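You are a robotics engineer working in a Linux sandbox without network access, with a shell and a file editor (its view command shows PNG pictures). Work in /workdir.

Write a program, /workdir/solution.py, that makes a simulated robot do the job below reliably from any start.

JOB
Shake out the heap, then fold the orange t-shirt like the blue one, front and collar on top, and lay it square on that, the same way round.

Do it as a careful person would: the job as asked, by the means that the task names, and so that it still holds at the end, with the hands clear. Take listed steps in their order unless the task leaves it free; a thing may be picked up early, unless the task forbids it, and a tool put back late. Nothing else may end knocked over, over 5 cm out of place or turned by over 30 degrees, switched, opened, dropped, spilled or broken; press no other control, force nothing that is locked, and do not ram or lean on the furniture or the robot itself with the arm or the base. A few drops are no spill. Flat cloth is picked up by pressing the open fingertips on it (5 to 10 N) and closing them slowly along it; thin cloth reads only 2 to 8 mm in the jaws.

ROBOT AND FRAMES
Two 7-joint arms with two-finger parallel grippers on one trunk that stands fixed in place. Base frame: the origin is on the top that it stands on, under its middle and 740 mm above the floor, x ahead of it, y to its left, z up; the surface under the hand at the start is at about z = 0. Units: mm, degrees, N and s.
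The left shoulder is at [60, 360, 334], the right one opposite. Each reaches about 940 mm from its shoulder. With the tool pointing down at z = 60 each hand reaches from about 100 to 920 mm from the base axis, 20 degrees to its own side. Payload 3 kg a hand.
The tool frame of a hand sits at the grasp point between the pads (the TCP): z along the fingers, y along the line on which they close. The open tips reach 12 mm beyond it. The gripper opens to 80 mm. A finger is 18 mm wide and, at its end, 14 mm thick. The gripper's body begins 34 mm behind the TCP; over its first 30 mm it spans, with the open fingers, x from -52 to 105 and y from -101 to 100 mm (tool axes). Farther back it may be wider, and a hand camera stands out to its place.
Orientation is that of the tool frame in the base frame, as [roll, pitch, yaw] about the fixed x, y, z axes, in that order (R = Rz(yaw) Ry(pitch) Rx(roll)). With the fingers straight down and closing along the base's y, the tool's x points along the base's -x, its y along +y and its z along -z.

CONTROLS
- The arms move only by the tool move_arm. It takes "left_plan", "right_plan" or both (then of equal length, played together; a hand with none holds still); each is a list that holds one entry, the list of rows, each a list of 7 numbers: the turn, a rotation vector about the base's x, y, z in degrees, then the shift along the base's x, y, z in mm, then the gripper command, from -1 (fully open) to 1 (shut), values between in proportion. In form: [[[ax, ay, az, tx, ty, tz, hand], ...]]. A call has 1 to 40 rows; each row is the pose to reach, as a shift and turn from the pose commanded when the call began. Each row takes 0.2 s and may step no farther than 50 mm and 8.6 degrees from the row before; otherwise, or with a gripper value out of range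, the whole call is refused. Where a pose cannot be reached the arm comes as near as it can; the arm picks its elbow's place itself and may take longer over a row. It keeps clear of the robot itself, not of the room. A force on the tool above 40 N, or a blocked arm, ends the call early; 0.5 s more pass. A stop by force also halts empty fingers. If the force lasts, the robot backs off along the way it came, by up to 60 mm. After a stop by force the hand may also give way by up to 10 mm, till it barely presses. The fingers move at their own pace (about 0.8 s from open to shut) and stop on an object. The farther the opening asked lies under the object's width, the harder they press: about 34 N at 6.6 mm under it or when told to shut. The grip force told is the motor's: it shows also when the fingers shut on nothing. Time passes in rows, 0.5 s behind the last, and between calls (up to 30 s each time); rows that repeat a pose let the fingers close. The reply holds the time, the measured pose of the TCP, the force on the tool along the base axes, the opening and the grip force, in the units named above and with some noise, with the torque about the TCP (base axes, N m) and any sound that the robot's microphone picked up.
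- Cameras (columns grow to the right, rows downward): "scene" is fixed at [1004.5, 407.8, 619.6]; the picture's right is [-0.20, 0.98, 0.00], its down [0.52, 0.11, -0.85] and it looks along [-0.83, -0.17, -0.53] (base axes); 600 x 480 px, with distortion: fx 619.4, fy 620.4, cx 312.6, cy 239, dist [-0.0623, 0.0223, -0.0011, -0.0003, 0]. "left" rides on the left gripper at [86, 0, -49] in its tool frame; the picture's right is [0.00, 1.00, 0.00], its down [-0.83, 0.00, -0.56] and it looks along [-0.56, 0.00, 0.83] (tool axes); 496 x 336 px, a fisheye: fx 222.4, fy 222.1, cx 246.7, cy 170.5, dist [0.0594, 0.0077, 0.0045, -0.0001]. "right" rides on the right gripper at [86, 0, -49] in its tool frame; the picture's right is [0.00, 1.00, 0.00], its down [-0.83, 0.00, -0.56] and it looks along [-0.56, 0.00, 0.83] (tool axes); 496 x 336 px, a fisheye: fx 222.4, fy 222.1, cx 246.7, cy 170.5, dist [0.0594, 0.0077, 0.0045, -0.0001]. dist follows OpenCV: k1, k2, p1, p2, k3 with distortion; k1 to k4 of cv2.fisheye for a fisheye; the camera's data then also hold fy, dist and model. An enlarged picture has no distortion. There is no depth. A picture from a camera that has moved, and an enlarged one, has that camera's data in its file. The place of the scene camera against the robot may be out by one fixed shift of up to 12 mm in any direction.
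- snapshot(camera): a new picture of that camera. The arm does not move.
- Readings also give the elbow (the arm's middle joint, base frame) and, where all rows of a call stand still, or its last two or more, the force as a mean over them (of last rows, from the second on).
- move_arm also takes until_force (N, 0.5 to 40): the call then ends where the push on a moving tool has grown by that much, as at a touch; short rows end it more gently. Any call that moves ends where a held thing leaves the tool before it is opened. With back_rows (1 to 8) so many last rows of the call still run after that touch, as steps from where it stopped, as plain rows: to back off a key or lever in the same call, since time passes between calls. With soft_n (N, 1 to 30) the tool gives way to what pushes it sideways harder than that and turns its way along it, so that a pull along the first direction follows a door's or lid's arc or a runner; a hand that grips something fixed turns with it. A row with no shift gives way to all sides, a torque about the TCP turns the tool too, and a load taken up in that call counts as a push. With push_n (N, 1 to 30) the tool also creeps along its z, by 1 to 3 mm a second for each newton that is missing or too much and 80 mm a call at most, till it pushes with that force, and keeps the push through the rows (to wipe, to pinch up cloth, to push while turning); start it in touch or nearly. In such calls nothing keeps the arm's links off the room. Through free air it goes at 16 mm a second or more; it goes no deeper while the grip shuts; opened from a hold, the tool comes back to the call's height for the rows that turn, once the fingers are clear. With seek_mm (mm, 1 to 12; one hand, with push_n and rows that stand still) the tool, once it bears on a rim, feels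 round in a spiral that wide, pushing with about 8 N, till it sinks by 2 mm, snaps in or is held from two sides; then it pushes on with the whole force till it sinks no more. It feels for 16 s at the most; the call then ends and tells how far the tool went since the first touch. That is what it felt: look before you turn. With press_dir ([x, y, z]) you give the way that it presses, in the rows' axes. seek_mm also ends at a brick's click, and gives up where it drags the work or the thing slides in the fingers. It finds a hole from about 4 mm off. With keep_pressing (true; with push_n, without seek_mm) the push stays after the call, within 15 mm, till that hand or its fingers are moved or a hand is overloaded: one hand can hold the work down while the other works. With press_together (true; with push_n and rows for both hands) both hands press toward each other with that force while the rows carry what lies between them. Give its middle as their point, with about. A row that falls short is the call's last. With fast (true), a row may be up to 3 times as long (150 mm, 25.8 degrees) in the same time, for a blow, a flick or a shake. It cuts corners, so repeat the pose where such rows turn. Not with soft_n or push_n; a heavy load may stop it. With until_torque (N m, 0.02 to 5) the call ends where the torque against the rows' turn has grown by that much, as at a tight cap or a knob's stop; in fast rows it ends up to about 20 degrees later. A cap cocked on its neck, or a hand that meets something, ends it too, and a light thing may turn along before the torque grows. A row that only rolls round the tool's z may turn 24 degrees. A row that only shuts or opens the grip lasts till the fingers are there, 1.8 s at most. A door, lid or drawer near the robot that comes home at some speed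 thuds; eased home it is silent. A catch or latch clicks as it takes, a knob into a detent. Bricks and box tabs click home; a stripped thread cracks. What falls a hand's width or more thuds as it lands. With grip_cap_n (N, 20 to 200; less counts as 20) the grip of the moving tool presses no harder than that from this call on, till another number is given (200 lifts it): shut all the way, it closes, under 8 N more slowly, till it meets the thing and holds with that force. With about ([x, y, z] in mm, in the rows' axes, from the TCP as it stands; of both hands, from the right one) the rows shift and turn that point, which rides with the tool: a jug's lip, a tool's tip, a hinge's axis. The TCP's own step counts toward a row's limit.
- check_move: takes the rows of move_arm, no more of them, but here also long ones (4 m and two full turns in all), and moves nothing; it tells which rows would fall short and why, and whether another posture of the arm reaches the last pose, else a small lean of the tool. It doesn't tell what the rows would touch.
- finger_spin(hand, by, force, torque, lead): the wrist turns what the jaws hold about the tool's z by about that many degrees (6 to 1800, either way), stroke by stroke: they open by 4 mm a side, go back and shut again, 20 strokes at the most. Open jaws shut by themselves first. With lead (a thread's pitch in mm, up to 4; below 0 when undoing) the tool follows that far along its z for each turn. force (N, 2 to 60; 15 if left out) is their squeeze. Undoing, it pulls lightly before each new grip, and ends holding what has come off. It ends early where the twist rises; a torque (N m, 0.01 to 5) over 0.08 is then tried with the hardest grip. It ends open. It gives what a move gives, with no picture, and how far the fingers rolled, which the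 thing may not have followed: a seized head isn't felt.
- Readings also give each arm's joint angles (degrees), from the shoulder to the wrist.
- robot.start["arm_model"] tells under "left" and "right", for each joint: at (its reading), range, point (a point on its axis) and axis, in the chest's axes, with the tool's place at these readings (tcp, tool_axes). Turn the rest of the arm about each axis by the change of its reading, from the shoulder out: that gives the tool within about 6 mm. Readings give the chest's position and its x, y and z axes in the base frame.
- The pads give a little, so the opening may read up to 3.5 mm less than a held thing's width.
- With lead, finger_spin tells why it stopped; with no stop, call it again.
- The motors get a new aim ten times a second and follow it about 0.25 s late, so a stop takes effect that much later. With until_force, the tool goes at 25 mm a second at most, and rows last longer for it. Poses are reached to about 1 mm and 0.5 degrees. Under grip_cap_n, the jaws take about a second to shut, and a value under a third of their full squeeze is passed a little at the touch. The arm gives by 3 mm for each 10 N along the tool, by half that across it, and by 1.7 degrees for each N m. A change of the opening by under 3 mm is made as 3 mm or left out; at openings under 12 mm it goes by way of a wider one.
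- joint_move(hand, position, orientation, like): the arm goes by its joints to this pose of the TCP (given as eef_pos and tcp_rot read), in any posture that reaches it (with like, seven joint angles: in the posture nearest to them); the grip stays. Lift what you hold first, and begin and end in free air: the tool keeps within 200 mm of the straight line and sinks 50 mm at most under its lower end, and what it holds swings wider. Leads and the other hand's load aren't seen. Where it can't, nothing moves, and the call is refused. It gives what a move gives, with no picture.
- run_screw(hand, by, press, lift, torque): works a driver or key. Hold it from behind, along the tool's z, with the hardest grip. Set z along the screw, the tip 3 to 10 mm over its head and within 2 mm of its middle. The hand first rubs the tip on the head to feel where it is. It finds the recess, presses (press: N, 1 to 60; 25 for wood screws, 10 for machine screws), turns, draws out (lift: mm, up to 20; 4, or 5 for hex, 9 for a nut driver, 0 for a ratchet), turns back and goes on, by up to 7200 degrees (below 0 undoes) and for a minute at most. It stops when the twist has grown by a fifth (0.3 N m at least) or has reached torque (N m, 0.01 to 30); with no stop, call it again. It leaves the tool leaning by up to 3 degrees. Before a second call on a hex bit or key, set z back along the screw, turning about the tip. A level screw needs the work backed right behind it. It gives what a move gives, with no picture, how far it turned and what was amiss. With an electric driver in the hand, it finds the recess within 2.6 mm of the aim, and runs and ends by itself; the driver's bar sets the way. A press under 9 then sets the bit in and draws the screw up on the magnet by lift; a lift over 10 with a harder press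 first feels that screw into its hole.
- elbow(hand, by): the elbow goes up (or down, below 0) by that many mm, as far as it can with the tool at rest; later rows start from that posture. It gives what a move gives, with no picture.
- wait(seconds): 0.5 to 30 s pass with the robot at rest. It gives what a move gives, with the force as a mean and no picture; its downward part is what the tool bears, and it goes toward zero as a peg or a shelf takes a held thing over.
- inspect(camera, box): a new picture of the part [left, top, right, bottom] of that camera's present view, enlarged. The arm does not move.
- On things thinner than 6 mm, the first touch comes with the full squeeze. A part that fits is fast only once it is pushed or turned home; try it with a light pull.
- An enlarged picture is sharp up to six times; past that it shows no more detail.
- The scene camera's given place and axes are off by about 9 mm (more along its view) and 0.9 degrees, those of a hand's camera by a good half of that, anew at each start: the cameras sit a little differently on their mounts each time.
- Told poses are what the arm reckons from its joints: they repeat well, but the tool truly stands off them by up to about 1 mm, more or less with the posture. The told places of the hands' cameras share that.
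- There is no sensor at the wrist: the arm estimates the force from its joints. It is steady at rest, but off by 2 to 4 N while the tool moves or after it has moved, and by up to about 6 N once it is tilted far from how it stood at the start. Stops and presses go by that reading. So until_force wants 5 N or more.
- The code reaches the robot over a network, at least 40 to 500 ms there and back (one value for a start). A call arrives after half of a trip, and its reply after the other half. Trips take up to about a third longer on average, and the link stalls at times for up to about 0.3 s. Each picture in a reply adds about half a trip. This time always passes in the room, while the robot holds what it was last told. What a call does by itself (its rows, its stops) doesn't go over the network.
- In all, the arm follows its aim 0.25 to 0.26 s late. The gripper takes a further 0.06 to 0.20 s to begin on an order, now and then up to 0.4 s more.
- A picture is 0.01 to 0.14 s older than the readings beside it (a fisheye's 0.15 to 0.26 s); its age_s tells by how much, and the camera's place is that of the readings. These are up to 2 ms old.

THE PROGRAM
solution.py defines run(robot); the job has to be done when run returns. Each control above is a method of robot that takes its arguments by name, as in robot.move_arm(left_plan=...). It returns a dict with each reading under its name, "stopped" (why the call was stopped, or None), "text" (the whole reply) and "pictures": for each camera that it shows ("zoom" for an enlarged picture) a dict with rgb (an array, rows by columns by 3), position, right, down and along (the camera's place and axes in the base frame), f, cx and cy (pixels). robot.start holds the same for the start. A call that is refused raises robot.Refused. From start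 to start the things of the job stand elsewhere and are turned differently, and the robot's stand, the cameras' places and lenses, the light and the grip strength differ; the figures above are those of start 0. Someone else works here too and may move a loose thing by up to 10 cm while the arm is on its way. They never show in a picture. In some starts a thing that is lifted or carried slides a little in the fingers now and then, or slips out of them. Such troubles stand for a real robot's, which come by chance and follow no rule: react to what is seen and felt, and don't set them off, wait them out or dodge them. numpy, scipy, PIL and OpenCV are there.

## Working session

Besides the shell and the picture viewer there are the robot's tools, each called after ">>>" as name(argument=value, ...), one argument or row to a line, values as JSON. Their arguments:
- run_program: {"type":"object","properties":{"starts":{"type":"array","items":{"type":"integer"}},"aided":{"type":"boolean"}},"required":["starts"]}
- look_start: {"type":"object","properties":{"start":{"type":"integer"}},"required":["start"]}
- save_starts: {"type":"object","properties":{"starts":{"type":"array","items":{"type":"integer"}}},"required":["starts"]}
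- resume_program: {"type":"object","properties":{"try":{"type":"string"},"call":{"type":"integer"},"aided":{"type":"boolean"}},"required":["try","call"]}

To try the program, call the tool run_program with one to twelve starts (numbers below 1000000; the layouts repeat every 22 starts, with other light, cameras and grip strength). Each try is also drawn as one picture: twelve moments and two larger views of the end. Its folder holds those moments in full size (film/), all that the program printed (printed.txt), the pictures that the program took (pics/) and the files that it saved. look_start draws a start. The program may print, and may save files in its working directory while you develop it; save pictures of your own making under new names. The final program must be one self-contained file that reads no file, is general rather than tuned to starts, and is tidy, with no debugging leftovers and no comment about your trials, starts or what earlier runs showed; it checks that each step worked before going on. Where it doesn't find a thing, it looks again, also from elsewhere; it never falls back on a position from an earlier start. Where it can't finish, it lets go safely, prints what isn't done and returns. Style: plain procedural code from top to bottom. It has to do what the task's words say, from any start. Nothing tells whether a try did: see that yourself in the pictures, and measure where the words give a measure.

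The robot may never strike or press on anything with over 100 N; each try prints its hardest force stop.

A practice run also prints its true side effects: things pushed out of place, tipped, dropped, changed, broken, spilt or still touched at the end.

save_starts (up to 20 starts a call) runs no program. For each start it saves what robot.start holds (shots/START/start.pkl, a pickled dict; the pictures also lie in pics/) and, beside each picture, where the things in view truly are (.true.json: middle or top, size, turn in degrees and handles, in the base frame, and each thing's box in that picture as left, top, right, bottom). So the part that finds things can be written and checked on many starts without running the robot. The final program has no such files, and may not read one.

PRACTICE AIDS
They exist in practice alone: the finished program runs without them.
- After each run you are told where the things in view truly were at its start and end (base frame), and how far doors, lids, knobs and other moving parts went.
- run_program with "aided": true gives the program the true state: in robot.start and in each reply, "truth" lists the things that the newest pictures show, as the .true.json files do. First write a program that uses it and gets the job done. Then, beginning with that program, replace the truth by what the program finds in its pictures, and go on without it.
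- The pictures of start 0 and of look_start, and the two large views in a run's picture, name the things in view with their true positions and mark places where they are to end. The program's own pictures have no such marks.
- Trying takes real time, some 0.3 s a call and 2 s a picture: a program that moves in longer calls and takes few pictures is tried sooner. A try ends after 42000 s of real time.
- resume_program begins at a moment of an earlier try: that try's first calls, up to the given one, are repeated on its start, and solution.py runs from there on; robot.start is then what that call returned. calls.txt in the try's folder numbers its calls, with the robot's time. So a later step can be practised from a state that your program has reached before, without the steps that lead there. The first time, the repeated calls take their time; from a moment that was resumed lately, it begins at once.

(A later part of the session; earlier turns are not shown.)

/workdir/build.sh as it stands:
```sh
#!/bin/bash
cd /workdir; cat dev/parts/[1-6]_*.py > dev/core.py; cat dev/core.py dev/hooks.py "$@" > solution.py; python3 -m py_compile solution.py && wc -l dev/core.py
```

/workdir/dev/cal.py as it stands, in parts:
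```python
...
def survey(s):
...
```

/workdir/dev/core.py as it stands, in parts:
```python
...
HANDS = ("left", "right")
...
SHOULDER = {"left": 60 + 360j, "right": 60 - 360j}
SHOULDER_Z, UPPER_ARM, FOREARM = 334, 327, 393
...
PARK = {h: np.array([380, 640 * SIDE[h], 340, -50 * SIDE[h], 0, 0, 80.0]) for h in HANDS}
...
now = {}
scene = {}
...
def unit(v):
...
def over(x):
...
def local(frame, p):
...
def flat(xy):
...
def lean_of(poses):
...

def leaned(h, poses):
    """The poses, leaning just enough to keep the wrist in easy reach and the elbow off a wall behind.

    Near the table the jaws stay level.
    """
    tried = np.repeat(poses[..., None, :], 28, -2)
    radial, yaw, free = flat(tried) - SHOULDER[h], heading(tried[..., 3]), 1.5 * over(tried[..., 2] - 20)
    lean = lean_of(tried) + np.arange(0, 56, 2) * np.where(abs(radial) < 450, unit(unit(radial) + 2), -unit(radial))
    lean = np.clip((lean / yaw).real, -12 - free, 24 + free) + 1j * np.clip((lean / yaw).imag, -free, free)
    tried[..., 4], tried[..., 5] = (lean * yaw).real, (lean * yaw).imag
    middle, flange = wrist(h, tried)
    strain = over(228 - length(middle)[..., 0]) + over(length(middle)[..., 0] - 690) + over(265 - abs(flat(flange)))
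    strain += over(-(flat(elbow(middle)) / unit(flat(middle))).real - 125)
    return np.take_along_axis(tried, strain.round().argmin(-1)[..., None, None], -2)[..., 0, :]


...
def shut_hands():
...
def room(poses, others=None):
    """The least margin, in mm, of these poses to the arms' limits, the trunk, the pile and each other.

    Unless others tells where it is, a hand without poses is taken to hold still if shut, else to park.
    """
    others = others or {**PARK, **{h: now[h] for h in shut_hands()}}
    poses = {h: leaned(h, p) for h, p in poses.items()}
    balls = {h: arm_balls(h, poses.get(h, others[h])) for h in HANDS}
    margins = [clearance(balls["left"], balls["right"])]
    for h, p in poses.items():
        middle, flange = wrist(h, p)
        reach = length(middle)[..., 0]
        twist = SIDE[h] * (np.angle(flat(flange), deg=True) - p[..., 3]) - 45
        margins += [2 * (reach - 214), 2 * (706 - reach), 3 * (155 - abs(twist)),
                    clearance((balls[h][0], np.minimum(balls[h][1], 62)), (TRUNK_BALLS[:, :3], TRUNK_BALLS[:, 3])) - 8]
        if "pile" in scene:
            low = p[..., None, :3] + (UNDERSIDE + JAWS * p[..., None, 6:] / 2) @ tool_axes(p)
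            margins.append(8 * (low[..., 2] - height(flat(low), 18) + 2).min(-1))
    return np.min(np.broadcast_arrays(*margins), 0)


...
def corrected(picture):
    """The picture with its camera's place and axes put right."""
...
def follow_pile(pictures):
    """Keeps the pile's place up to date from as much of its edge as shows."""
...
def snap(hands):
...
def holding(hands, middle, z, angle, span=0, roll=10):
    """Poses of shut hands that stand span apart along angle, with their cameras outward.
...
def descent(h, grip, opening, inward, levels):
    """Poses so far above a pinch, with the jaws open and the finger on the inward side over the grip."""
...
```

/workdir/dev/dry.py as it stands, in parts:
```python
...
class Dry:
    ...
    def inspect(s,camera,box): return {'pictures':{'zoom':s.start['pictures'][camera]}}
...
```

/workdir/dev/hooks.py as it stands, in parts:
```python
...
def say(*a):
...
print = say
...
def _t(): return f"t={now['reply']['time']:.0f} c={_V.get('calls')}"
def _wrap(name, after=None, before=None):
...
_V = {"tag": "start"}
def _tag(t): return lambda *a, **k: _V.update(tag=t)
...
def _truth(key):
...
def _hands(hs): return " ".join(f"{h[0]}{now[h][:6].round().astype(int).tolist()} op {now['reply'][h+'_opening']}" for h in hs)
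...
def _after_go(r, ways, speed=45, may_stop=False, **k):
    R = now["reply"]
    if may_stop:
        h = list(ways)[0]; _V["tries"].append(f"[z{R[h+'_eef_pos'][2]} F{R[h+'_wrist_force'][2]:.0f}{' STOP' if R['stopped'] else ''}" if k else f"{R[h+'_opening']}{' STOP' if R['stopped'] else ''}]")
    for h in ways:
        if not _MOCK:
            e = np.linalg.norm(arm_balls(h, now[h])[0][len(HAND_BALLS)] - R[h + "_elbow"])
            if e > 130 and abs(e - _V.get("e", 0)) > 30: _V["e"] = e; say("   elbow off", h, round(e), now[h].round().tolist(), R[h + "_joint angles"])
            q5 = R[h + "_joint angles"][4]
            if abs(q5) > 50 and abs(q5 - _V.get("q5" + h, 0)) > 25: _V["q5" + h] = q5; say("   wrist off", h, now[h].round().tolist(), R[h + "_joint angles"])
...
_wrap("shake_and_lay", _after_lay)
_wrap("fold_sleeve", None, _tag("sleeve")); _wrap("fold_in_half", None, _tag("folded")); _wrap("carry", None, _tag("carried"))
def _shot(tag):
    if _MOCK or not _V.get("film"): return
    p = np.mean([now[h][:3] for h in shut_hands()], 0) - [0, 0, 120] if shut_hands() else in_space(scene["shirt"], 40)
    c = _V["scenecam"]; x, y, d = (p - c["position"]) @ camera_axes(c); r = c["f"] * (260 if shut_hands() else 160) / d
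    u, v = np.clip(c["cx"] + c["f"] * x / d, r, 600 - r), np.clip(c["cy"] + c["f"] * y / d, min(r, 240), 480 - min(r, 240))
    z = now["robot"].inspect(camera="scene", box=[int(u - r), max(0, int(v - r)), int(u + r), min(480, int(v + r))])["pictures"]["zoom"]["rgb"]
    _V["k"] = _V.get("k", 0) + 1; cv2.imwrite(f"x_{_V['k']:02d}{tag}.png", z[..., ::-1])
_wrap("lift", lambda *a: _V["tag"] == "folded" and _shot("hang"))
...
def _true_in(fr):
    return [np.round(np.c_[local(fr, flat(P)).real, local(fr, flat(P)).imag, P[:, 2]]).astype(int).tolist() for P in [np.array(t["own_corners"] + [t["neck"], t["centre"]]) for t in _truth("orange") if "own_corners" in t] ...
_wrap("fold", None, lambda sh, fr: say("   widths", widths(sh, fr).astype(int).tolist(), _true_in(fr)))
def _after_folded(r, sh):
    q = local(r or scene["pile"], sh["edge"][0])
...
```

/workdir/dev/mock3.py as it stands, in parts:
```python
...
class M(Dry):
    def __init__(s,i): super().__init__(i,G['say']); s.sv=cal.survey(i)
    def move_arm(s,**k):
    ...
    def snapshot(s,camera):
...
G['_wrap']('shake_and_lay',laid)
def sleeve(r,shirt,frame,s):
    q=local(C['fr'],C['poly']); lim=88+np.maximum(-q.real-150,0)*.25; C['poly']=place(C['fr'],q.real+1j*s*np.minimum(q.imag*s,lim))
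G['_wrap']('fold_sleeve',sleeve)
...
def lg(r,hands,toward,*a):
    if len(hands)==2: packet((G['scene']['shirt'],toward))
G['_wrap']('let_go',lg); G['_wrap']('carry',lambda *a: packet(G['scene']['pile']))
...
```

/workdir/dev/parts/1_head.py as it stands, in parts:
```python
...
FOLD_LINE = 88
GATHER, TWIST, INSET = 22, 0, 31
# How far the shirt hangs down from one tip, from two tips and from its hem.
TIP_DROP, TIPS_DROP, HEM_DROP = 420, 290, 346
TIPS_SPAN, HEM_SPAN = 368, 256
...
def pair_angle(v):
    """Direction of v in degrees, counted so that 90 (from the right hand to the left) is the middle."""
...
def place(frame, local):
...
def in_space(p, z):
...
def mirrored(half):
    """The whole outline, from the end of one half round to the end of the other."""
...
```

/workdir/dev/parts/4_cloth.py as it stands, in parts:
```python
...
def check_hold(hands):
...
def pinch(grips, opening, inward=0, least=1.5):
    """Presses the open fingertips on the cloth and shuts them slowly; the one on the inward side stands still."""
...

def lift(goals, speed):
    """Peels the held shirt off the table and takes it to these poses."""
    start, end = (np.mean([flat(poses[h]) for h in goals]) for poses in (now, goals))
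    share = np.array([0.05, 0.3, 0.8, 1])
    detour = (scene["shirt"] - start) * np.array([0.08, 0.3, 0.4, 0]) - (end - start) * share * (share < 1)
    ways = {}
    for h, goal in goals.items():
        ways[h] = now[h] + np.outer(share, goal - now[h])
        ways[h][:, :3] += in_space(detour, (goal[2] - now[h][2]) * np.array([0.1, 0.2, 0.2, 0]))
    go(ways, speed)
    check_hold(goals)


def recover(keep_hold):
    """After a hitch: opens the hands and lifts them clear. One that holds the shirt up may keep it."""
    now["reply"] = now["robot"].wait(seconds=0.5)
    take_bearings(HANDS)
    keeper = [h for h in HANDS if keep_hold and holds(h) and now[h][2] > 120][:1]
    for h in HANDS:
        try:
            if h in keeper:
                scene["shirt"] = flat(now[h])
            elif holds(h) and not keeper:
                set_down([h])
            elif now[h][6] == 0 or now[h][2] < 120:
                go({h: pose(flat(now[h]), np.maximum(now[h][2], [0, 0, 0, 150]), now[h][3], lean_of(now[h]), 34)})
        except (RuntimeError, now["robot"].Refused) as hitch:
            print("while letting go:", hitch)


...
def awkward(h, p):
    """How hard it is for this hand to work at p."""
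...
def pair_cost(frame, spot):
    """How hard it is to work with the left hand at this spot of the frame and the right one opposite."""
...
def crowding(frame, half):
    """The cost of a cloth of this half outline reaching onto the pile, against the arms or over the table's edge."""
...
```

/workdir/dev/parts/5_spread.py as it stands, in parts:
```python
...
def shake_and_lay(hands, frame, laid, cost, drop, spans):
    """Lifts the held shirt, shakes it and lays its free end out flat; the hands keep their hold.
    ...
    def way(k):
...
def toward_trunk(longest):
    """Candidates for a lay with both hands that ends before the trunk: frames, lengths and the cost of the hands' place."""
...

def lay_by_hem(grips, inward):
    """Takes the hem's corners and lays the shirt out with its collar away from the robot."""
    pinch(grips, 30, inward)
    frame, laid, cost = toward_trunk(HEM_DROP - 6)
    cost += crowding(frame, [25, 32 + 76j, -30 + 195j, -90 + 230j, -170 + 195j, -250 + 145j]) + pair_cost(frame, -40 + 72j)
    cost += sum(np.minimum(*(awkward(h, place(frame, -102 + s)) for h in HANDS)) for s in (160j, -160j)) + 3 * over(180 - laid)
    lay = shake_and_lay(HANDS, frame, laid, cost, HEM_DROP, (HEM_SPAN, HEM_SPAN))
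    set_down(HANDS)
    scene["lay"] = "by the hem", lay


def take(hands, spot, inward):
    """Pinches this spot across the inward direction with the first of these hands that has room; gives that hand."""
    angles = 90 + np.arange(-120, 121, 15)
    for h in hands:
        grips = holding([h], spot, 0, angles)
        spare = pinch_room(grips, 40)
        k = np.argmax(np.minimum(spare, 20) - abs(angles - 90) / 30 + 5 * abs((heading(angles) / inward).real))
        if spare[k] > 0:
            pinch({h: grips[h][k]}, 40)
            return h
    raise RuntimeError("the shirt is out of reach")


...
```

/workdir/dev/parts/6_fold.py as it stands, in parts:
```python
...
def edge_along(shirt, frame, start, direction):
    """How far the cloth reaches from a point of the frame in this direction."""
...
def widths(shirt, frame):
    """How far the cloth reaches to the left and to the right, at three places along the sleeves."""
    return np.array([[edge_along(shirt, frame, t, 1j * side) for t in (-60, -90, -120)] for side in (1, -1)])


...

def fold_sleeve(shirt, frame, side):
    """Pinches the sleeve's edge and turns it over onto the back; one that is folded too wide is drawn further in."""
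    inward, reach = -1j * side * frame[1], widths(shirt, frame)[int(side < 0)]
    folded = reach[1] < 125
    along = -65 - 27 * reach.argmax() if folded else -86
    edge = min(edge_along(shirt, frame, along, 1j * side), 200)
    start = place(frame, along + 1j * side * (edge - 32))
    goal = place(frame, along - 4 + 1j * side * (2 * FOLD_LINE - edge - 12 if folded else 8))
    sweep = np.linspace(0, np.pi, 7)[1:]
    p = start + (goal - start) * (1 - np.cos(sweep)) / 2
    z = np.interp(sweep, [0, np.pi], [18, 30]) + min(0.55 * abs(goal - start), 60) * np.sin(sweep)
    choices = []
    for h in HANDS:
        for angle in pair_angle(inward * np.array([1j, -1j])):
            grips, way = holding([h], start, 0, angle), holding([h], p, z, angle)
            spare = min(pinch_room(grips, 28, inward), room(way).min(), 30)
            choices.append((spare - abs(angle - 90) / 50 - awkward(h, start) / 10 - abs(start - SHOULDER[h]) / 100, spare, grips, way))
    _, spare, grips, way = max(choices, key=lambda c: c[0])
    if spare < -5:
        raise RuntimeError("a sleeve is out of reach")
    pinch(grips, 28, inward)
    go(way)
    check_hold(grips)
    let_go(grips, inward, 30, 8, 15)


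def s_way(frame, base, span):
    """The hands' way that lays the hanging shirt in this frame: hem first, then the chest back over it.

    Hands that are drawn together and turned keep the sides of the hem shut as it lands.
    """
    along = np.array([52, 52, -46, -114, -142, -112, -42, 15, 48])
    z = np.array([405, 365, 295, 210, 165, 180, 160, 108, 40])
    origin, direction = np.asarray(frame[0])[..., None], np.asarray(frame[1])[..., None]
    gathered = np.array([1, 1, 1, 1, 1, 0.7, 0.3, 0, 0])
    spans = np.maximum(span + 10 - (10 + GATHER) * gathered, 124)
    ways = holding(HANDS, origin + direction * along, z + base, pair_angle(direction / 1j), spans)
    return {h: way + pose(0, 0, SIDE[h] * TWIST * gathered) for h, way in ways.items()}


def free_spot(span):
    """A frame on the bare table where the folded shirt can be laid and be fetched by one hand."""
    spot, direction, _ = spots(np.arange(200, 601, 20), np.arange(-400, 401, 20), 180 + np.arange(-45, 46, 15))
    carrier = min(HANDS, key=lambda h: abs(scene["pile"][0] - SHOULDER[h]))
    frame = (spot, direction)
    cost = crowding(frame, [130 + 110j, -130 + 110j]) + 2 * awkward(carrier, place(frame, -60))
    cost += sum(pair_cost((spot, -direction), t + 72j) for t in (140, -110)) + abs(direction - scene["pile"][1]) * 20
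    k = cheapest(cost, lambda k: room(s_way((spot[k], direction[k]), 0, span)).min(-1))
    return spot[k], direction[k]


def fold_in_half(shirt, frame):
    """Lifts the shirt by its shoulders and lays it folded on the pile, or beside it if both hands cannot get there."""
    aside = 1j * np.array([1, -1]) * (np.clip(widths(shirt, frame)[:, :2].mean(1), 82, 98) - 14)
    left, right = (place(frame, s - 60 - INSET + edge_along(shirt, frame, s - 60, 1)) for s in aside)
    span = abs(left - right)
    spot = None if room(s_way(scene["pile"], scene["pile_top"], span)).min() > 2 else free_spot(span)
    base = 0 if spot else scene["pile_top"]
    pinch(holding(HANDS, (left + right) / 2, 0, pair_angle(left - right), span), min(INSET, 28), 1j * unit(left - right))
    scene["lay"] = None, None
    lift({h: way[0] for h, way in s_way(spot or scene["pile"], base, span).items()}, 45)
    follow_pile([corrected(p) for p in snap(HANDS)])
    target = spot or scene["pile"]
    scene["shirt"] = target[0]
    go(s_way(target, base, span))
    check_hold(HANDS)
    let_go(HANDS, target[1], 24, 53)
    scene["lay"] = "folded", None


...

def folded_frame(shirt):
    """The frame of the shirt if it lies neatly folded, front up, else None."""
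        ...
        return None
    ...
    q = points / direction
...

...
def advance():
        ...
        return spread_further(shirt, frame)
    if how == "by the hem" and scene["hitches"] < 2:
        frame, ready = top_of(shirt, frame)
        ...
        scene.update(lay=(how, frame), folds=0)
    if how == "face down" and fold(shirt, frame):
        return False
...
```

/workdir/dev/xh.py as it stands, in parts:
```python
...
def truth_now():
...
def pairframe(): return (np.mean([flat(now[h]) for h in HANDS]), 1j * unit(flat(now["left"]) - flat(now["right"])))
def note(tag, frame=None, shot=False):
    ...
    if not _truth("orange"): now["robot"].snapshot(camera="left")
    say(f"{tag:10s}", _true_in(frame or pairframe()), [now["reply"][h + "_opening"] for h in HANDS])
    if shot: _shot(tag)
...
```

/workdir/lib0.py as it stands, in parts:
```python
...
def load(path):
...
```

```bash
cd /workdir && python3 - <<'E'
import pickle,glob,re,numpy as np
for d in sorted(glob.glob('runs/03[2-5]*')):
    try: txt=open(d+'/log.txt').read()
    except: continue
    for n,st in re.findall(r'^L(\d+) .*step=(folded|carried|sleeve|hem) ',txt,re.M):
        S=pickle.load(open(f'{d}/s_{int(n):02d}.pkl','rb'))
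        for t in S['truth'] or []:
            if 'orange' in t['name'] and st in('folded','carried'):
                C=np.array(t['corners']); print(d[5:],st,'centre z',t['centre'][2],'top',t['top_z'],'open',t['lies_open'],'sides',np.linalg.norm(C[:,:2]-np.roll(C[:,:2],1,0),axis=1).round(),C[:,2])
E
python3 -c "
import json,glob
f=glob.glob('/workdir/shots/0/pics/*.true.json')[0]; print(open(f).read()[:1500])"
```

```text
032_start296 folded centre z 13.0 top 45.0 open 0.37 sides [197. 157. 256. 169.] [15. 12. 12. 23.]
032_start66 folded centre z 53.0 top 102.0 open 0.3 sides [172. 207. 146. 184.] [57.  7. 47. 49.]
032_start67 folded centre z 13.0 top 41.0 open 0.36 sides [174. 191. 154. 250.] [16. 12.  5.  2.]
032_start72 folded centre z 54.0 top 84.0 open 0.31 sides [160. 202. 169. 178.] [54. 57. 65. 34.]
032_start73 folded centre z 52.0 top 102.0 open 0.28 sides [175. 141. 188. 177.] [29. 27. 45. 54.]
032_start80 folded centre z 52.0 top 86.0 open 0.31 sides [204. 155. 193. 155.] [26. 30. 35. 61.]
032_start85 folded centre z 53.0 top 96.0 open 0.3 sides [174. 190. 161. 192.] [63. 36. 44. 41.]
034_start102 folded centre z 56.0 top 80.0 open 0.31 sides [171. 174. 182. 162.] [50. 60. 45. 54.]
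034_start107 folded centre z 60.0 top 95.0 open 0.28 sides [177. 155. 152. 181.] [54. 57. 49. 62.]
034_start318 folded centre z 17.0 top 56.0 open 0.3 sides [185. 165. 173. 174.] [12. 23.  4. 15.]
034_start88 folded centre z 56.0 top 95.0 open 0.26 sides [176. 158. 174. 146.] [52. 63. 63. 45.]
034_start89 folded centre z 14.0 top 55.0 open 0.35 sides [152. 204. 192. 184.] [ 6.  6. 14.  3.]
034_start90 folded centre z 16.0 top 44.0 open 0.29 sides [169. 159. 153. 206.] [ 7. 20. 13. 12.]
034_start93 folded centre z 55.0 top 78.0 open 0.29 sides [181. 176. 151. 172.] [53. 54. 58. 50.]
034_start95 folded centre z 52.0 top 88.0 open 0.34 sides [151. 211. 140. 203.] [56. 13. 12. 39.]
035_start133 folded centre z 15.0 top 45.0 open 0.29 sides [153. 195. 166. 173.] [ 8.  5. 14.  4.]
035_start136 folded centre z 61.0 top 89.0 open 0.25 sides [158. 152. 138. 153.] [72. 59. 67. 61.]
035_start139 folded centre z 59.0 top 92.0 open 0.25 sides [115. 165. 177. 165.] [64. 41. 62. 53.]
035_start141 folded centre z 60.0 top 94.0 open 0.29 sides [170. 189. 128. 166.] [34. 66. 67. 63.]
035_start146 folded centre z 48.0 top 77.0 open 0.36 sides [145. 238. 163. 195.] [15. 48. 59. 38.]
035_start151 folded centre z 57.0 top 85.0 open 0.27 sides [166. 200. 171. 148.] [55. 37. 56. 61.]
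{"time_s": 0.0, "things": [{"name": "orange t-shirt", "centre": [400.0, 246.0, 33.0], "corners": [[457.0, 334.0, 3.0], [311.0, 322.0, 10.0], [360.0, 144.0, 7.0], [495.0, 205.0, 14.0]], "top_z": 117.0, "own_corners": [[334.0, 166.0, 3.0], [413.0, 207.0, 1.0], [496.0, 218.0, 4.0], [322.0, 308.0, 1.0]], "lies_open": 0.23, "neck": [459.0, 328.0, 11.0], "box": [219, 319, 353, 442]}, {"name": "folded blue t-shirt", "centre": [537.0, -4.0, 30.0], "size": [180.0, 199.0, 20.0], "yaw": 136.0, "tilt": 0, "foot_top_z": [20.0, 41.0], "box": [-4, 360, 151, 493]}, {"name": "folded yellow t-shirt", "centre": [536.0, -12.0, 10.0], "size": [180.0, 199.0, 20.0], "yaw": 133.0, "tilt": 0, "foot_top_z": [-2.0, 22.0], "box": [-3, 445, 145, 492]}]}
```

```bash
cd /workdir && cp -r dev/parts dev/parts_v2 && python3 - <<'E'
import re
def sub(f,a,b):
    s=open(f).read(); assert s.count(a)==1,(f,a,s.count(a)); open(f,'w').write(s.replace(a,b))
f='dev/parts/1_head.py'
sub(f,'''    """The poses, leaning just enough to keep the wrist in easy reach and the elbow off a wall behind.
''','''    """The poses, leaning just enough to keep the wrist in easy reach and off the trunk, and the elbow off a wall behind.
''') if 'keep the wrist in easy' in open(f).read() else None
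f=[g for g in ('dev/parts/1_head.py','dev/parts/2_arms.py') if 'def leaned' in open(g).read()][0]
s=open(f).read()
s=s.replace('keep the wrist in easy reach and the elbow off a wall behind','keep the wrist in easy reach and off the trunk, and the elbow off a wall behind')
s=s.replace('np.where(abs(radial) < 450, unit(unit(radial) + 2), -unit(radial))','np.where(near, unit(unit(radial) + 2), -unit(radial))')
s=s.replace('''    lean = lean_of(tried) + np.arange(0, 56, 2)''','''    near = np.hypot(abs(radial), tried[..., 2] + 210 - SHOULDER_Z) < 620
    lean = lean_of(tried) + np.arange(0, 56, 2)''')
s=s.replace('''.real - 125)
''','''.real - 125) + over(190 - abs(flat(middle) + SHOULDER[h]))
''')
s=s.replace('''3 * (155 - abs(twist)),
''','''3 * (155 - abs(twist)), abs(flat(middle) + SHOULDER[h]) - 170,
''')
open(f,'w').write(s)
sub('dev/hooks.py','''r = c["f"] * (260 if shut_hands() else 160) / d''','''r = min(c["f"] * (200 if shut_hands() else 160) / abs(d), 299)''')
sub('dev/hooks.py','''    z = now["robot"].inspect(camera="scene", box=[int(u - r), max(0, int(v - r)), int(u + r), min(480, int(v + r))])["pictures"]["zoom"]["rgb"]
''','''    try: z = now["robot"].inspect(camera="scene", box=[max(0, int(u - r)), max(0, int(v - r)), min(600, int(u + r)), min(480, int(v + r))])["pictures"]["zoom"]["rgb"]
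    except now["robot"].Refused: return
''')
sub('dev/hooks.py','''_wrap("fold", None''','''def _shape_in(fr):
    return [(np.round(np.c_[local(fr, flat(P)).real, local(fr, flat(P)).imag, P[:, 2]]).astype(int).tolist(), t["top_z"], t["lies_open"]) for t in _truth("orange") for P in [np.array(t["corners"])]]
_wrap("fold", None''')
E
./build.sh; grep -n "def leaned" -A18 dev/core.py
cat > /tmp/t.py <<'E'
import pickle,numpy as np
G={}; exec(open('/workdir/dev/core.py').read(),G); globals().update(G)
SC=pickle.load(open('/workdir/dev/scenes.pkl','rb')); scene.update(SC[3])
now.update({h:PARK[h].copy() for h in HANDS})
np.set_printoptions(suppress=True,precision=0,linewidth=170)
for h,p,ang in (('right',140+176j,196),('right',140+176j,16),('right',193+157j,0),('right',193+157j,180),('left',140+176j,180),('left',140+176j,0),('left',170+150j,180),('left',170+150j,0),('left',170+120j,180),('right',170-150j,0),('right',170-150j,180),('left',170-150j,0),('left',170-150j,180)):
    g=holding([h],p,0,ang); d=descent(h,g[h],28,0,[135,60,0]); print(h,p,ang,leaned(h,d)[:,3:6].tolist().__repr__()[:0],np.round(leaned(h,d)[:,3:6]).tolist(),room({h:d}))
# the lift in 135
now['left']=np.array([236,89,16,-94,0,0,0.]); now['right']=np.array([226,-54,16,86,0,0,0.])
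print(room({h:now[h] for h in HANDS}))
for z in (16,60,100,150,200,250):
  for x in (0,-30,-60):
    g=holding(HANDS,231+17j+x,z,86,143); print(z,x,room(g),[leaned(h,g[h])[3:6] for h in HANDS])
E
python3 /tmp/t.py
```

```text
1193 dev/core.py
164:def leaned(h, poses):
165-    """The poses, leaning just enough to keep the wrist in easy reach and off the trunk, and the elbow off a wall behind.
166-
167-    Near the table the jaws stay level.
168-    """
169-    tried = np.repeat(poses[..., None, :], 28, -2)
170-    radial, yaw, free = flat(tried) - SHOULDER[h], heading(tried[..., 3]), 1.5 * over(tried[..., 2] - 20)
171-    near = np.hypot(abs(radial), tried[..., 2] + 210 - SHOULDER_Z) < 620
172-    lean = lean_of(tried) + np.arange(0, 56, 2) * np.where(near, unit(unit(radial) + 2), -unit(radial))
173-    lean = np.clip((lean / yaw).real, -12 - free, 24 + free) + 1j * np.clip((lean / yaw).imag, -free, free)
174-    tried[..., 4], tried[..., 5] = (lean * yaw).real, (lean * yaw).imag
175-    middle, flange = wrist(h, tried)
176-    strain = over(228 - length(middle)[..., 0]) + over(length(middle)[..., 0] - 690) + over(265 - abs(flat(flange)))
177-    strain += over(-(flat(elbow(middle)) / unit(flat(middle))).real - 125) + over(190 - abs(flat(middle) + SHOULDER[h]))
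178-    return np.take_along_axis(tried, strain.round().argmin(-1)[..., None, None], -2)[..., 0, :]
179-
180-
181-def arm_balls(h, poses):
182-    w = wrist(h, poses)[0]
right (140+176j) 196  [[196.0, 11.0, 3.0], [196.0, 11.0, 3.0], [196.0, 11.0, 3.0]] [22. 20. 10.]
right (140+176j) 16  [[16.0, 11.0, 3.0], [16.0, 11.0, 3.0], [16.0, 11.0, 3.0]] [22. 20. 10.]
right (193+157j) 0  [[0.0, 2.0, 0.0], [0.0, 2.0, 0.0], [0.0, 2.0, 0.0]] [21. 21. 20.]
right (193+157j) 180  [[180.0, 2.0, -0.0], [180.0, 2.0, -0.0], [180.0, 2.0, -0.0]] [21. 21. 20.]
left (140+176j) 180  [[0.0, 43.0, -7.0], [0.0, 41.0, -6.0], [0.0, 24.0, 0.0]] [ 39.  36. -46.]
left (140+176j) 0  [[-180.0, 38.0, -10.0], [-180.0, 38.0, -10.0], [-180.0, 12.0, 0.0]] [ 31.  40. -90.]
left (170+150j) 180  [[0.0, 32.0, -3.0], [0.0, 32.0, -3.0], [0.0, 24.0, 0.0]] [36. 41. 23.]
left (170+150j) 0  [[-180.0, 27.0, -5.0], [-180.0, 27.0, -5.0], [-180.0, 12.0, 0.0]] [ 29.  31. -26.]
left (170+120j) 180  [[0.0, 22.0, -3.0], [0.0, 22.0, -3.0], [0.0, 15.0, 0.0]] [36. 38. 28.]
right (170-150j) 0  [[0.0, 32.0, 3.0], [0.0, 32.0, 3.0], [0.0, 24.0, 0.0]] [36. 41. 23.]
right (170-150j) 180  [[180.0, 27.0, 5.0], [180.0, 27.0, 5.0], [180.0, 12.0, -0.0]] [ 29.  31. -26.]
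left (170-150j) 0  [[-180.0, 11.0, 0.0], [-180.0, 11.0, 0.0], [-180.0, 11.0, 0.0]] [28. 26. 25.]
left (170-150j) 180  [[0.0, 11.0, 0.0], [0.0, 11.0, 0.0], [0.0, 11.0, 0.0]] [28. 26. 25.]
27.34922392534952
16 0 27.0 [array([-94.,   0.,   0.]), array([86.,  0.,  0.])]
16 -30 27.0 [array([-94.,   0.,   0.]), array([86.,  0.,  0.])]
16 -60 9.262430166905531 [array([-94.,   0.,   0.]), array([86.,  0.,  0.])]
60 0 35.0573563130923 [array([-94.,   0.,   0.]), array([86., -0., -2.])]
60 -30 29.06311444655978 [array([-94.,   0.,   0.]), array([86., -0., -1.])]
60 -60 9.810632686535271 [array([-94.,   6.,  -2.]), array([86.,  0.,  0.])]
100 0 34.00663096898313 [array([-94.,   2.,   4.]), array([86., -1., -7.])]
100 -30 32.43439392649992 [array([-94.,   6.,   0.]), array([86., -0., -6.])]
100 -60 16.713601796609552 [array([-94.,   9.,  -3.]), array([86.,  2., -3.])]
150 0 28.543776231081495 [array([-94.,   8.,   7.]), array([ 86.,  -1., -10.])]
150 -30 31.58183203949875 [array([-94.,  12.,   5.]), array([86.,  5., -8.])]
150 -60 36.87993305173302 [array([-94.,  15.,   1.]), array([86., 10., -5.])]
200 0 31.156477399060122 [array([-94.,   4.,   9.]), array([ 86.,  -1., -10.])]
200 -30 34.464169307787984 [array([-94.,  10.,   7.]), array([86.,  3., -9.])]
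200 -60 27.056716921740758 [array([-94.,  14.,   5.]), array([86.,  7., -7.])]
250 0 74.482664347145 [array([-94.,   6.,   8.]), array([ 86.,  -1., -10.])]
250 -30 62.417717239220565 [array([-94.,  12.,   6.]), array([86.,  1., -9.])]
250 -60 52.51580947018063 [array([-94.,  17.,   4.]), array([86.,  7., -7.])]
```

```bash
cd /workdir && python3 - <<'E'
import re,glob,numpy as np,pickle
rows=[]
for d in sorted(glob.glob('runs/03[2-5]*')):
    try: txt=open(d+'/log.txt').read()
    except: continue
    for m in re.finditer(r'^L(\d+) [^\n]*step=hem [^\n]*\n   fit[^\n]*\n   top[^\n]*\n   widths (\[\[.*?\]\]) (\[\[\[.*?\]\]\])\n((?:   [^\n]*\n)*)L\d+ [^\n]*step=sleeve [^\n]*\n(?:   pile[^\n]*\n)?   widths (\[\[.*?\]\])',txt,re.M):
        a,T,b=eval(m[2]),eval(m[3])[0],eval(m[5])
        for k in (0,1): rows.append((a[k][1],d[5:],k,a[k],T[2+k][:2],b[k]))
for r in sorted(rows): print(*r)
E
```

```text
148 035_start146 0 [132, 148, 177] [-108, 182] [102, 102, 96]
156 032_start73 0 [165, 156, 145] [-50, 140] [110, 111, 112]
157 035_start137 0 [172, 157, 145] [-47, 147] [74, 64, 64]
159 034_start102 1 [148, 159, 166] [-46, -127] [71, 76, 76]
161 034_start100 1 [169, 161, 154] [-54, -122] [73, 76, 78]
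166 034_start91 1 [174, 166, 160] [-42, -166] [87, 81, 78]
166 035_start151 1 [176, 166, 156] [-54, -133] [74, 76, 76]
167 032_start80 0 [165, 167, 141] [-30, 154] [110, 99, 91]
168 034_start107 0 [170, 168, 156] [-47, 130] [90, 93, 91]
168 034_start107 1 [166, 168, 165] [-75, -134] [84, 86, 85]
168 034_start95 1 [162, 168, 165] [-52, -141] [80, 75, 73]
169 035_start340 1 [130, 169, 191] [-114, -177] [68, 77, 78]
172 035_start135 0 [172, 172, 157] [-51, 154] [84, 87, 92]
173 032_start296 1 [171, 173, 168] [-88, -120] [96, 98, 98]
173 035_start132 1 [177, 173, 162] [-56, -142] [77, 78, 79]
174 032_start67 1 [172, 174, 164] [-65, -131] [91, 92, 94]
174 032_start85 0 [182, 174, 176] [-55, 161] [107, 114, 108]
174 035_start139 0 [179, 174, 157] [-49, 156] [82, 77, 72]
174 035_start139 1 [179, 174, 166] [-56, -132] [84, 82, 79]
174 035_start141 0 [177, 174, 158] [-66, 174] [88, 83, 77]
180 032_start296 0 [180, 180, 170] [-60, 159] [93, 98, 98]
180 034_start88 0 [161, 180, 169] [-64, 138] [89, 90, 94]
180 035_start136 1 [129, 180, 181] [-73, -170] [79, 80, 76]
181 032_start66 0 [172, 181, 168] [-61, 143] [94, 97, 100]
181 035_start151 0 [160, 181, 168] [-60, 149] [85, 88, 91]
182 034_start100 0 [161, 182, 155] [-63, 153] [98, 93, 91]
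182 035_start135 1 [179, 182, 172] [-57, -156] [84, 87, 89]
184 034_start93 0 [185, 184, 166] [-59, 159] [92, 94, 93]
186 032_start72 0 [146, 186, 185] [-74, 177] [94, 96, 97]
186 035_start136 0 [169, 186, 173] [-62, 158] [82, 78, 75]
188 034_start95 0 [184, 188, 166] [-53, 170] [96, 96, 96]
190 032_start80 1 [192, 190, 183] [-43, -177] [87, 90, 90]
191 034_start97 0 [180, 191, 174] [-60, 162] [100, 101, 99]
197 032_start67 0 [171, 197, 216] [-91, 218] [86, 92, 92]
197 035_start340 0 [168, 197, 183] [-69, 177] [89, 90, 91]
199 035_start141 1 [148, 199, 194] [-67, -190] [97, 95, 91]
200 034_start318 1 [148, 200, 190] [-65, -192] [95, 95, 92]
205 034_start97 1 [199, 205, 194] [-66, -203] [79, 88, 89]
206 035_start132 0 [165, 206, 217] [-97, 215] [82, 86, 89]
209 034_start88 1 [167, 209, 212] [-91, -210] [85, 91, 90]
210 032_start72 1 [160, 210, 201] [-73, -196] [85, 85, 91]
210 034_start90 1 [147, 210, 198] [-81, -197] [90, 90, 93]
212 034_start318 0 [159, 212, 199] [-83, 207] [86, 89, 89]
212 034_start91 0 [170, 212, 213] [-92, 209] [98, 104, 100]
215 034_start89 0 [161, 215, 204] [-82, 209] [88, 91, 90]
215 035_start133 0 [163, 215, 205] [-74, 206] [83, 86, 90]
215 035_start133 1 [170, 215, 217] [-96, -214] [80, 84, 84]
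216 034_start89 1 [164, 216, 206] [-82, -210] [78, 87, 89]
216 034_start90 0 [161, 216, 213] [-88, 212] [81, 83, 85]
217 032_start73 1 [176, 217, 204] [-99, -208] [83, 87, 89]
217 034_start93 1 [176, 217, 188] [-79, -206] [86, 87, 88]
218 035_start137 1 [162, 218, 205] [-78, -202] [97, 92, 85]
218 035_start146 1 [174, 218, 199] [-84, -206] [93, 92, 86]
224 034_start102 0 [159, 224, 209] [-75, 214] [96, 98, 96]
225 032_start66 1 [174, 225, 217] [-85, -216] [85, 87, 87]
225 032_start85 1 [169, 225, 208] [-83, -216] [81, 85, 86]
```

```bash
cd /workdir && python3 - <<'E'
def sub(f,a,b):
    s=open(f).read(); assert s.count(a)==1,(f,a,s.count(a)); open(f,'w').write(s.replace(a,b))
def between(f,a,b,new):
    s=open(f).read(); i=s.index(a); j=s.index(b,i); open(f,'w').write(s[:i]+new+s[j:])
between('dev/parts/4_cloth.py','def lift(','def recover','''def lift(goals, speed):
    """Peels the held shirt off the table and takes it to these poses."""
    start, end = (np.mean([flat(poses[h]) for h in goals]) for poses in (now, goals))
    middle = start + (scene["shirt"] - start) * np.array([0.08, 0.3, 0.4, 0.2, 0]) + (end - start) * np.array([0, 0, 0, 0.5, 1])
    share, ways = np.array([0, 0.1, 0.4, 0.7, 1]), {}
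    for h, goal in goals.items():
        first, last = flat(now[h]) - start + 1e-6, flat(goal) - end + 1e-6
        ways[h] = now[h] + np.outer(share, goal - now[h])
        z = now[h][2] + (goal[2] - now[h][2]) * np.array([0.15, 0.5, 1, 1, 1])
        ways[h][:, :3] = in_space(middle + first * (last / first) ** share, z)
    go(ways, speed)
    check_hold(goals)


''')
between('dev/parts/5_spread.py','def lay_by_hem(','def take(','''def lay_by_hem(grips, inward):
    """Takes the hem's corners and lays the shirt's upper half out, with its collar away from the robot."""
    pinch(grips, 30, inward)
    frame, laid, cost = toward_trunk(190)
    cost += crowding(frame, [25, 32 + 76j, -30 + 195j, -90 + 230j, -170 + 195j, -195 + 145j]) + pair_cost(frame, -50 + 72j)
    cost += sum(np.minimum(*(awkward(h, place(frame, -102 + s)) for h in HANDS)) for s in (160j, -160j)) + 3 * over(160 - laid)
    lay = shake_and_lay(HANDS, frame, laid, cost, HEM_DROP, (HEM_SPAN, HEM_SPAN))
    fold_hem(lay)


''')
f='dev/parts/6_fold.py'
sub(f,'for t in (-60, -90, -120)]','for t in (-45, -100, -155)]')
sub(f,'at three places along the sleeves','at three places from the shoulders down')
between(f,'def fold_sleeve(','    sweep = np','''def fold_hem(frame):
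    """Lays the held hem back over the shirt, up to its shoulders."""
    start = local(frame, flat(now["left"] + now["right"]) / 2).real
    along, z = np.array([max(start, -178), -120, -78, -48]), np.array([135, 115, 74, 22])
    go(holding(HANDS, place(frame, along), z, pair_angle(1j * frame[1]), HEM_SPAN))
    check_hold(HANDS)
    let_go(HANDS, frame[1], 30, 8)
    scene.update(lay=("face down", frame), folds=0, shirt=place(frame, -95))


def fold_sleeve(shirt, frame, side):
    """Pinches the sleeve's edge and turns it over onto the back; one that is folded too wide is drawn further in."""
    inward, reach = -1j * side * frame[1], widths(shirt, frame)[int(side < 0)]
    folded = reach[1] < 125
    along = -55 - 45 * reach.argmax() if folded else -100
    edge = min(edge_along(shirt, frame, along, 1j * side), 200)
    start = place(frame, along + 1j * side * (edge - 32))
    goal = place(frame, along + 1j * side * max(2 * FOLD_LINE - edge + (-12 if folded else 5), -8))
''')
sub(f,'[0, np.pi], [18, 30])','[0, np.pi], [18, 34])')
between(f,'def s_way(','def free_spot','''def laying_way(frame, base, span):
    """The hands' way that lays the hanging packet in this frame, fold first and front up."""
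    along, z = np.array([-92, -92, -60, -5, 50]), np.array([215, 152, 138, 105, 42])
    origin, direction = np.asarray(frame[0])[..., None], np.asarray(frame[1])[..., None]
    return holding(HANDS, origin + direction * along, z + base, pair_angle(direction / 1j), span + 6, 15)


''')
between(f,'def fold_in_half(','def folded_frame','''def turn_over(shirt, frame):
    """Lifts the packet by its shoulders and lays it front up on the pile, or beside it if both hands cannot get there."""
    aside = 1j * np.array([1, -1]) * np.maximum(widths(shirt, frame)[:, 0] - 17, 64)
    left, right = (place(frame, s - 100 + edge_along(shirt, frame, s - 60, 1)) for s in aside)
    span = abs(left - right)
    spot = None if room(laying_way(scene["pile"], scene["pile_top"], span)).min() > 2 else free_spot(span)
    base = 0 if spot else scene["pile_top"]
    pinch(holding(HANDS, (left + right) / 2, 0, pair_angle(left - right), span), 36, 1j * unit(left - right))
    scene["lay"] = None, None
    lift({h: way[0] for h, way in laying_way(spot or scene["pile"], base, span).items()}, 45)
    follow_pile([corrected(p) for p in snap(HANDS)])
    target = spot or scene["pile"]
    scene["shirt"] = target[0]
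    go(laying_way(target, base, span))
    check_hold(HANDS)
    let_go(HANDS, target[1], 24, 53)
    scene["lay"] = "folded", None


def fold(shirt, frame):
    """Does the next fold of the shirt that lies face down in this frame. False if it no longer lends itself to that."""
    reach = widths(shirt, frame)
    too_wide = np.array([1, -1])[reach.max(1) > FOLD_LINE + 14 + 5 * scene["folds"]]
    scene["folds"] += 1
    if reach.min() < 60 or scene["folds"] > 4:
        return False
    for side in too_wide:
        fold_sleeve(shirt, frame, side)
    if too_wide.size == 0:
        turn_over(shirt, frame)
    return True


''')
s=open(f).read().replace('s_way(','laying_way('); open(f,'w').write(s)
between(f,'    if how == "by the hem"','    if how == "face down"','')
sub('dev/parts/1_head.py','GATHER, TWIST, INSET = 22, 0, 31\n','')
for g in ('dev/hooks.py','dev/cheat.py'):
    s=open(g).read().replace('fold_in_half','turn_over'); open(g,'w').write(s)
sub('dev/hooks.py','''.tolist(), _true_in(fr)))
def _after_folded''','''.tolist(), _true_in(fr), _shape_in(fr)))
def _after_folded''')
sub('dev/hooks.py','''    if not _MOCK:
        z = now''','''    say("   shape", _shape_in(r if r and abs(r[0] - scene["pile"][0]) > 100 else scene["pile"]))
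    if not _MOCK:
        z = now''')
sub('dev/hooks.py','''_wrap("fold_sleeve", None''','''_wrap("fold_hem", None, _tag("half")); _wrap("fold_sleeve", None''')
sub('dev/xh.py','''[now["reply"][h + "_opening"] for h in HANDS])''','''_shape_in(frame or pairframe()), [now["reply"][h + "_opening"] for h in HANDS])''')
E
cat > dev/x36.py <<'E'
# experiment: design H with the frame from the truth
def held_pics(tag, frame):
    pics = [corrected(p) for p in snap(HANDS)]
    if not _MOCK:
        truth_now()
        if not _truth("orange"): now["robot"].snapshot(camera="left")
    say(f"   {tag}", _t(), _true_in(frame), _shape_in(frame), _hands(HANDS))
    pickle.dump({"pics": pics, "scene": dict(scene), "frame": frame, "truth": _V.get("truth"), "now": {h: now[h] for h in HANDS}}, open(f"m_{tag}.pkl", "wb"))
_go = go
def go(ways, speed=45, *a, **k):
    if speed == 135 and _V.get("calm"): return
    return _go(ways, speed, *a, **k)
def lay_by_hem(grips, inward):
    pinch(grips, 30, inward)
    frame, laid, cost = toward_trunk(190)
    cost += crowding(frame, [25, 32 + 76j, -30 + 195j, -90 + 230j, -170 + 195j, -195 + 145j]) + pair_cost(frame, -50 + 72j)
    cost += sum(np.minimum(*(awkward(h, place(frame, -102 + s)) for h in HANDS)) for s in (160j, -160j)) + 3 * over(160 - laid)
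    _V["hems"] = _V.get("hems", 0) + 1
    for k in range(2):
        _V["calm"] = k
        try: lay = shake_and_lay(HANDS, frame, laid, cost, HEM_DROP, (HEM_SPAN, HEM_SPAN))
        finally: _V["calm"] = 0
        held_pics(f"lay{_V['hems']}{k}", lay)
        if k == 0:
            go(holding(HANDS, place(lay, -125), HEM_DROP - 125, pair_angle(1j * lay[1]), HEM_SPAN)); held_pics(f"peel{_V['hems']}", lay)
    T = [t for t in _truth("orange") if "neck" in t]
    if T:
        neck = flat(np.array(T[0]["neck"])); d = unit(neck - place(lay, -334)); lay = (neck + 5 * d, d)
        if local(lay, flat(np.array(T[0]["own_corners"][2]))).imag < 0: say("   FACE UP")
    fold_hem(lay)
_lift = lift
def lift(goals, speed):
    _lift(goals, speed)
    if _V["tag"] == "folded": held_pics("hang", scene["pile"])
_let_go = let_go
def let_go(hands, *a):
    if _V["tag"] == "folded": note("   laid", scene["pile"])
    _let_go(hands, *a)
VARIANTS = {0: {}}
LIMIT = 330
E
python3 - <<'E'
s=open('/workdir/dev/mock3.py').read()
s=s.replace('''def sleeve(r,shirt,frame,s):''','''def half(r,fr): C['fr']=fr; C['daisy']=None; C['poly']=place(fr,mirrored(G['TOP']+[-75+185j,-160+185j,-170+146j,-191+143j]))
G['_wrap']('fold_hem',half)
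def sleeve(r,shirt,frame,s):''').replace('lim=88+np.maximum(-q.real-150,0)*.25','lim=88')
s=s.replace('''    if len(hands)==2: packet''','''    if len(hands)==2 and G['_V']['tag']=='folded': packet''')
s=s.replace("s.sv=cal.survey(i)","s.sv=cal.survey(i)")
open('/workdir/dev/mock3.py','w').write(s)
E
grep -n "def survey" -A8 dev/cal.py; ./build.sh dev/cheat.py dev/xh.py dev/x36.py; FACES=0 ./mockall.sh 0 3 5 7 9 12 14 19 6
```

```text
60:def survey(s):
61-    return [("left" if "left" in f else "right", load(f)) for f in sorted(glob.glob(f'/workdir/runs/007_start{s}/pics/*.png'))[3:]]
62-
63-if __name__ == "__main__":
64-    from lib0 import topview
65-    for s in [0,1,2,3,5,6,7,9,10,12,14,19]:
66-        pics = survey(s); t = time.time()
67-        x, info = calibrate(pics)
68-        T = {t['name']: t for c in ['scene','left','right'] for t in json.load(open(f'/workdir/shots/{s}/pics/000_{c}.true.json'))['things']}
1187 dev/core.py
== 0 0: start line line line tips tips half sleeve folded  end t=224 c=131 real=11
== 3 0: start line line line tips tips line tips tips half sleeve folded  end t=275 c=155 real=13
!! call 132 gap 82 pole -23  row 4/9 ['left', 'right'] L9[225. -21. 283.] R20[ 366. -170.  299.] q3 [110, 17]
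!! call 133 gap 85 pole 1  row 0/10 ['right'] L9[225. -21. 393.] R20[ 366. -173.  408.] q3 [87, 14]
!! call 134 gap 108 pole -4  row 3/10 ['left'] L0[ 166. -172.  488.] R24[  16. -322.  481.] q3 [58, 0]
== 5 0: start line line line tips tips half sleeve folded  end t=226 c=132 real=11
== 7 0: start line line line tips tips half sleeve folded  end t=226 c=131 real=10
!! call 79 gap -20 pole 83  row 6/10 ['left'] L3[270. -61. 399.] R10[ 273. -126.  377.] q3 [14, 39]
== 9 0: start line line line tips tips half sleeve folded  end t=227 c=132 real=11
!! call 22 gap 158 pole 7  row 0/14 ['left'] L0[ 244. -186.  581.] R15[  77. -376.  640.] q3 [80, 0]
!! call 79 gap -16 pole 80  row 6/10 ['left'] L3[250. -45. 406.] R10[ 271. -108.  377.] q3 [17, 53]
== 12 0: start line line line tips tips half sleeve folded  end t=229 c=132 real=11
!! call 86 gap 276 pole 3  row 3/7 ['left'] L4[160.  16.  89.] R28[  60. -360.   60.] q3 [10, 0]
!! call 87 gap 270 pole -2  row 5/7 ['left'] L4[169.   7.  82.] R28[  60. -360.   60.] q3 [6, 0]
== 14 0: start line line line tips tips line tips tips half sleeve folded  end t=256 c=149 real=12
!! call 96 gap -22 pole 95  row 6/10 ['left'] L3[318. -59. 401.] R10[ 302. -118.  377.] q3 [20, 59]
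== 19 0: start line line line tips tips half sleeve folded  end t=224 c=131 real=10
!! call 79 gap -22 pole 111  row 6/10 ['left'] L3[355. -51. 399.] R10[ 350. -113.  377.] q3 [17, 44]
== 6 0: start line line line tips tips line tips tips half sleeve folded  end t=263 c=152 real=12
!! call 97 gap -27 pole 103  row 6/10 ['left'] L3[329. -58. 402.] R10[ 335. -113.  377.] q3 [20, 53]
```

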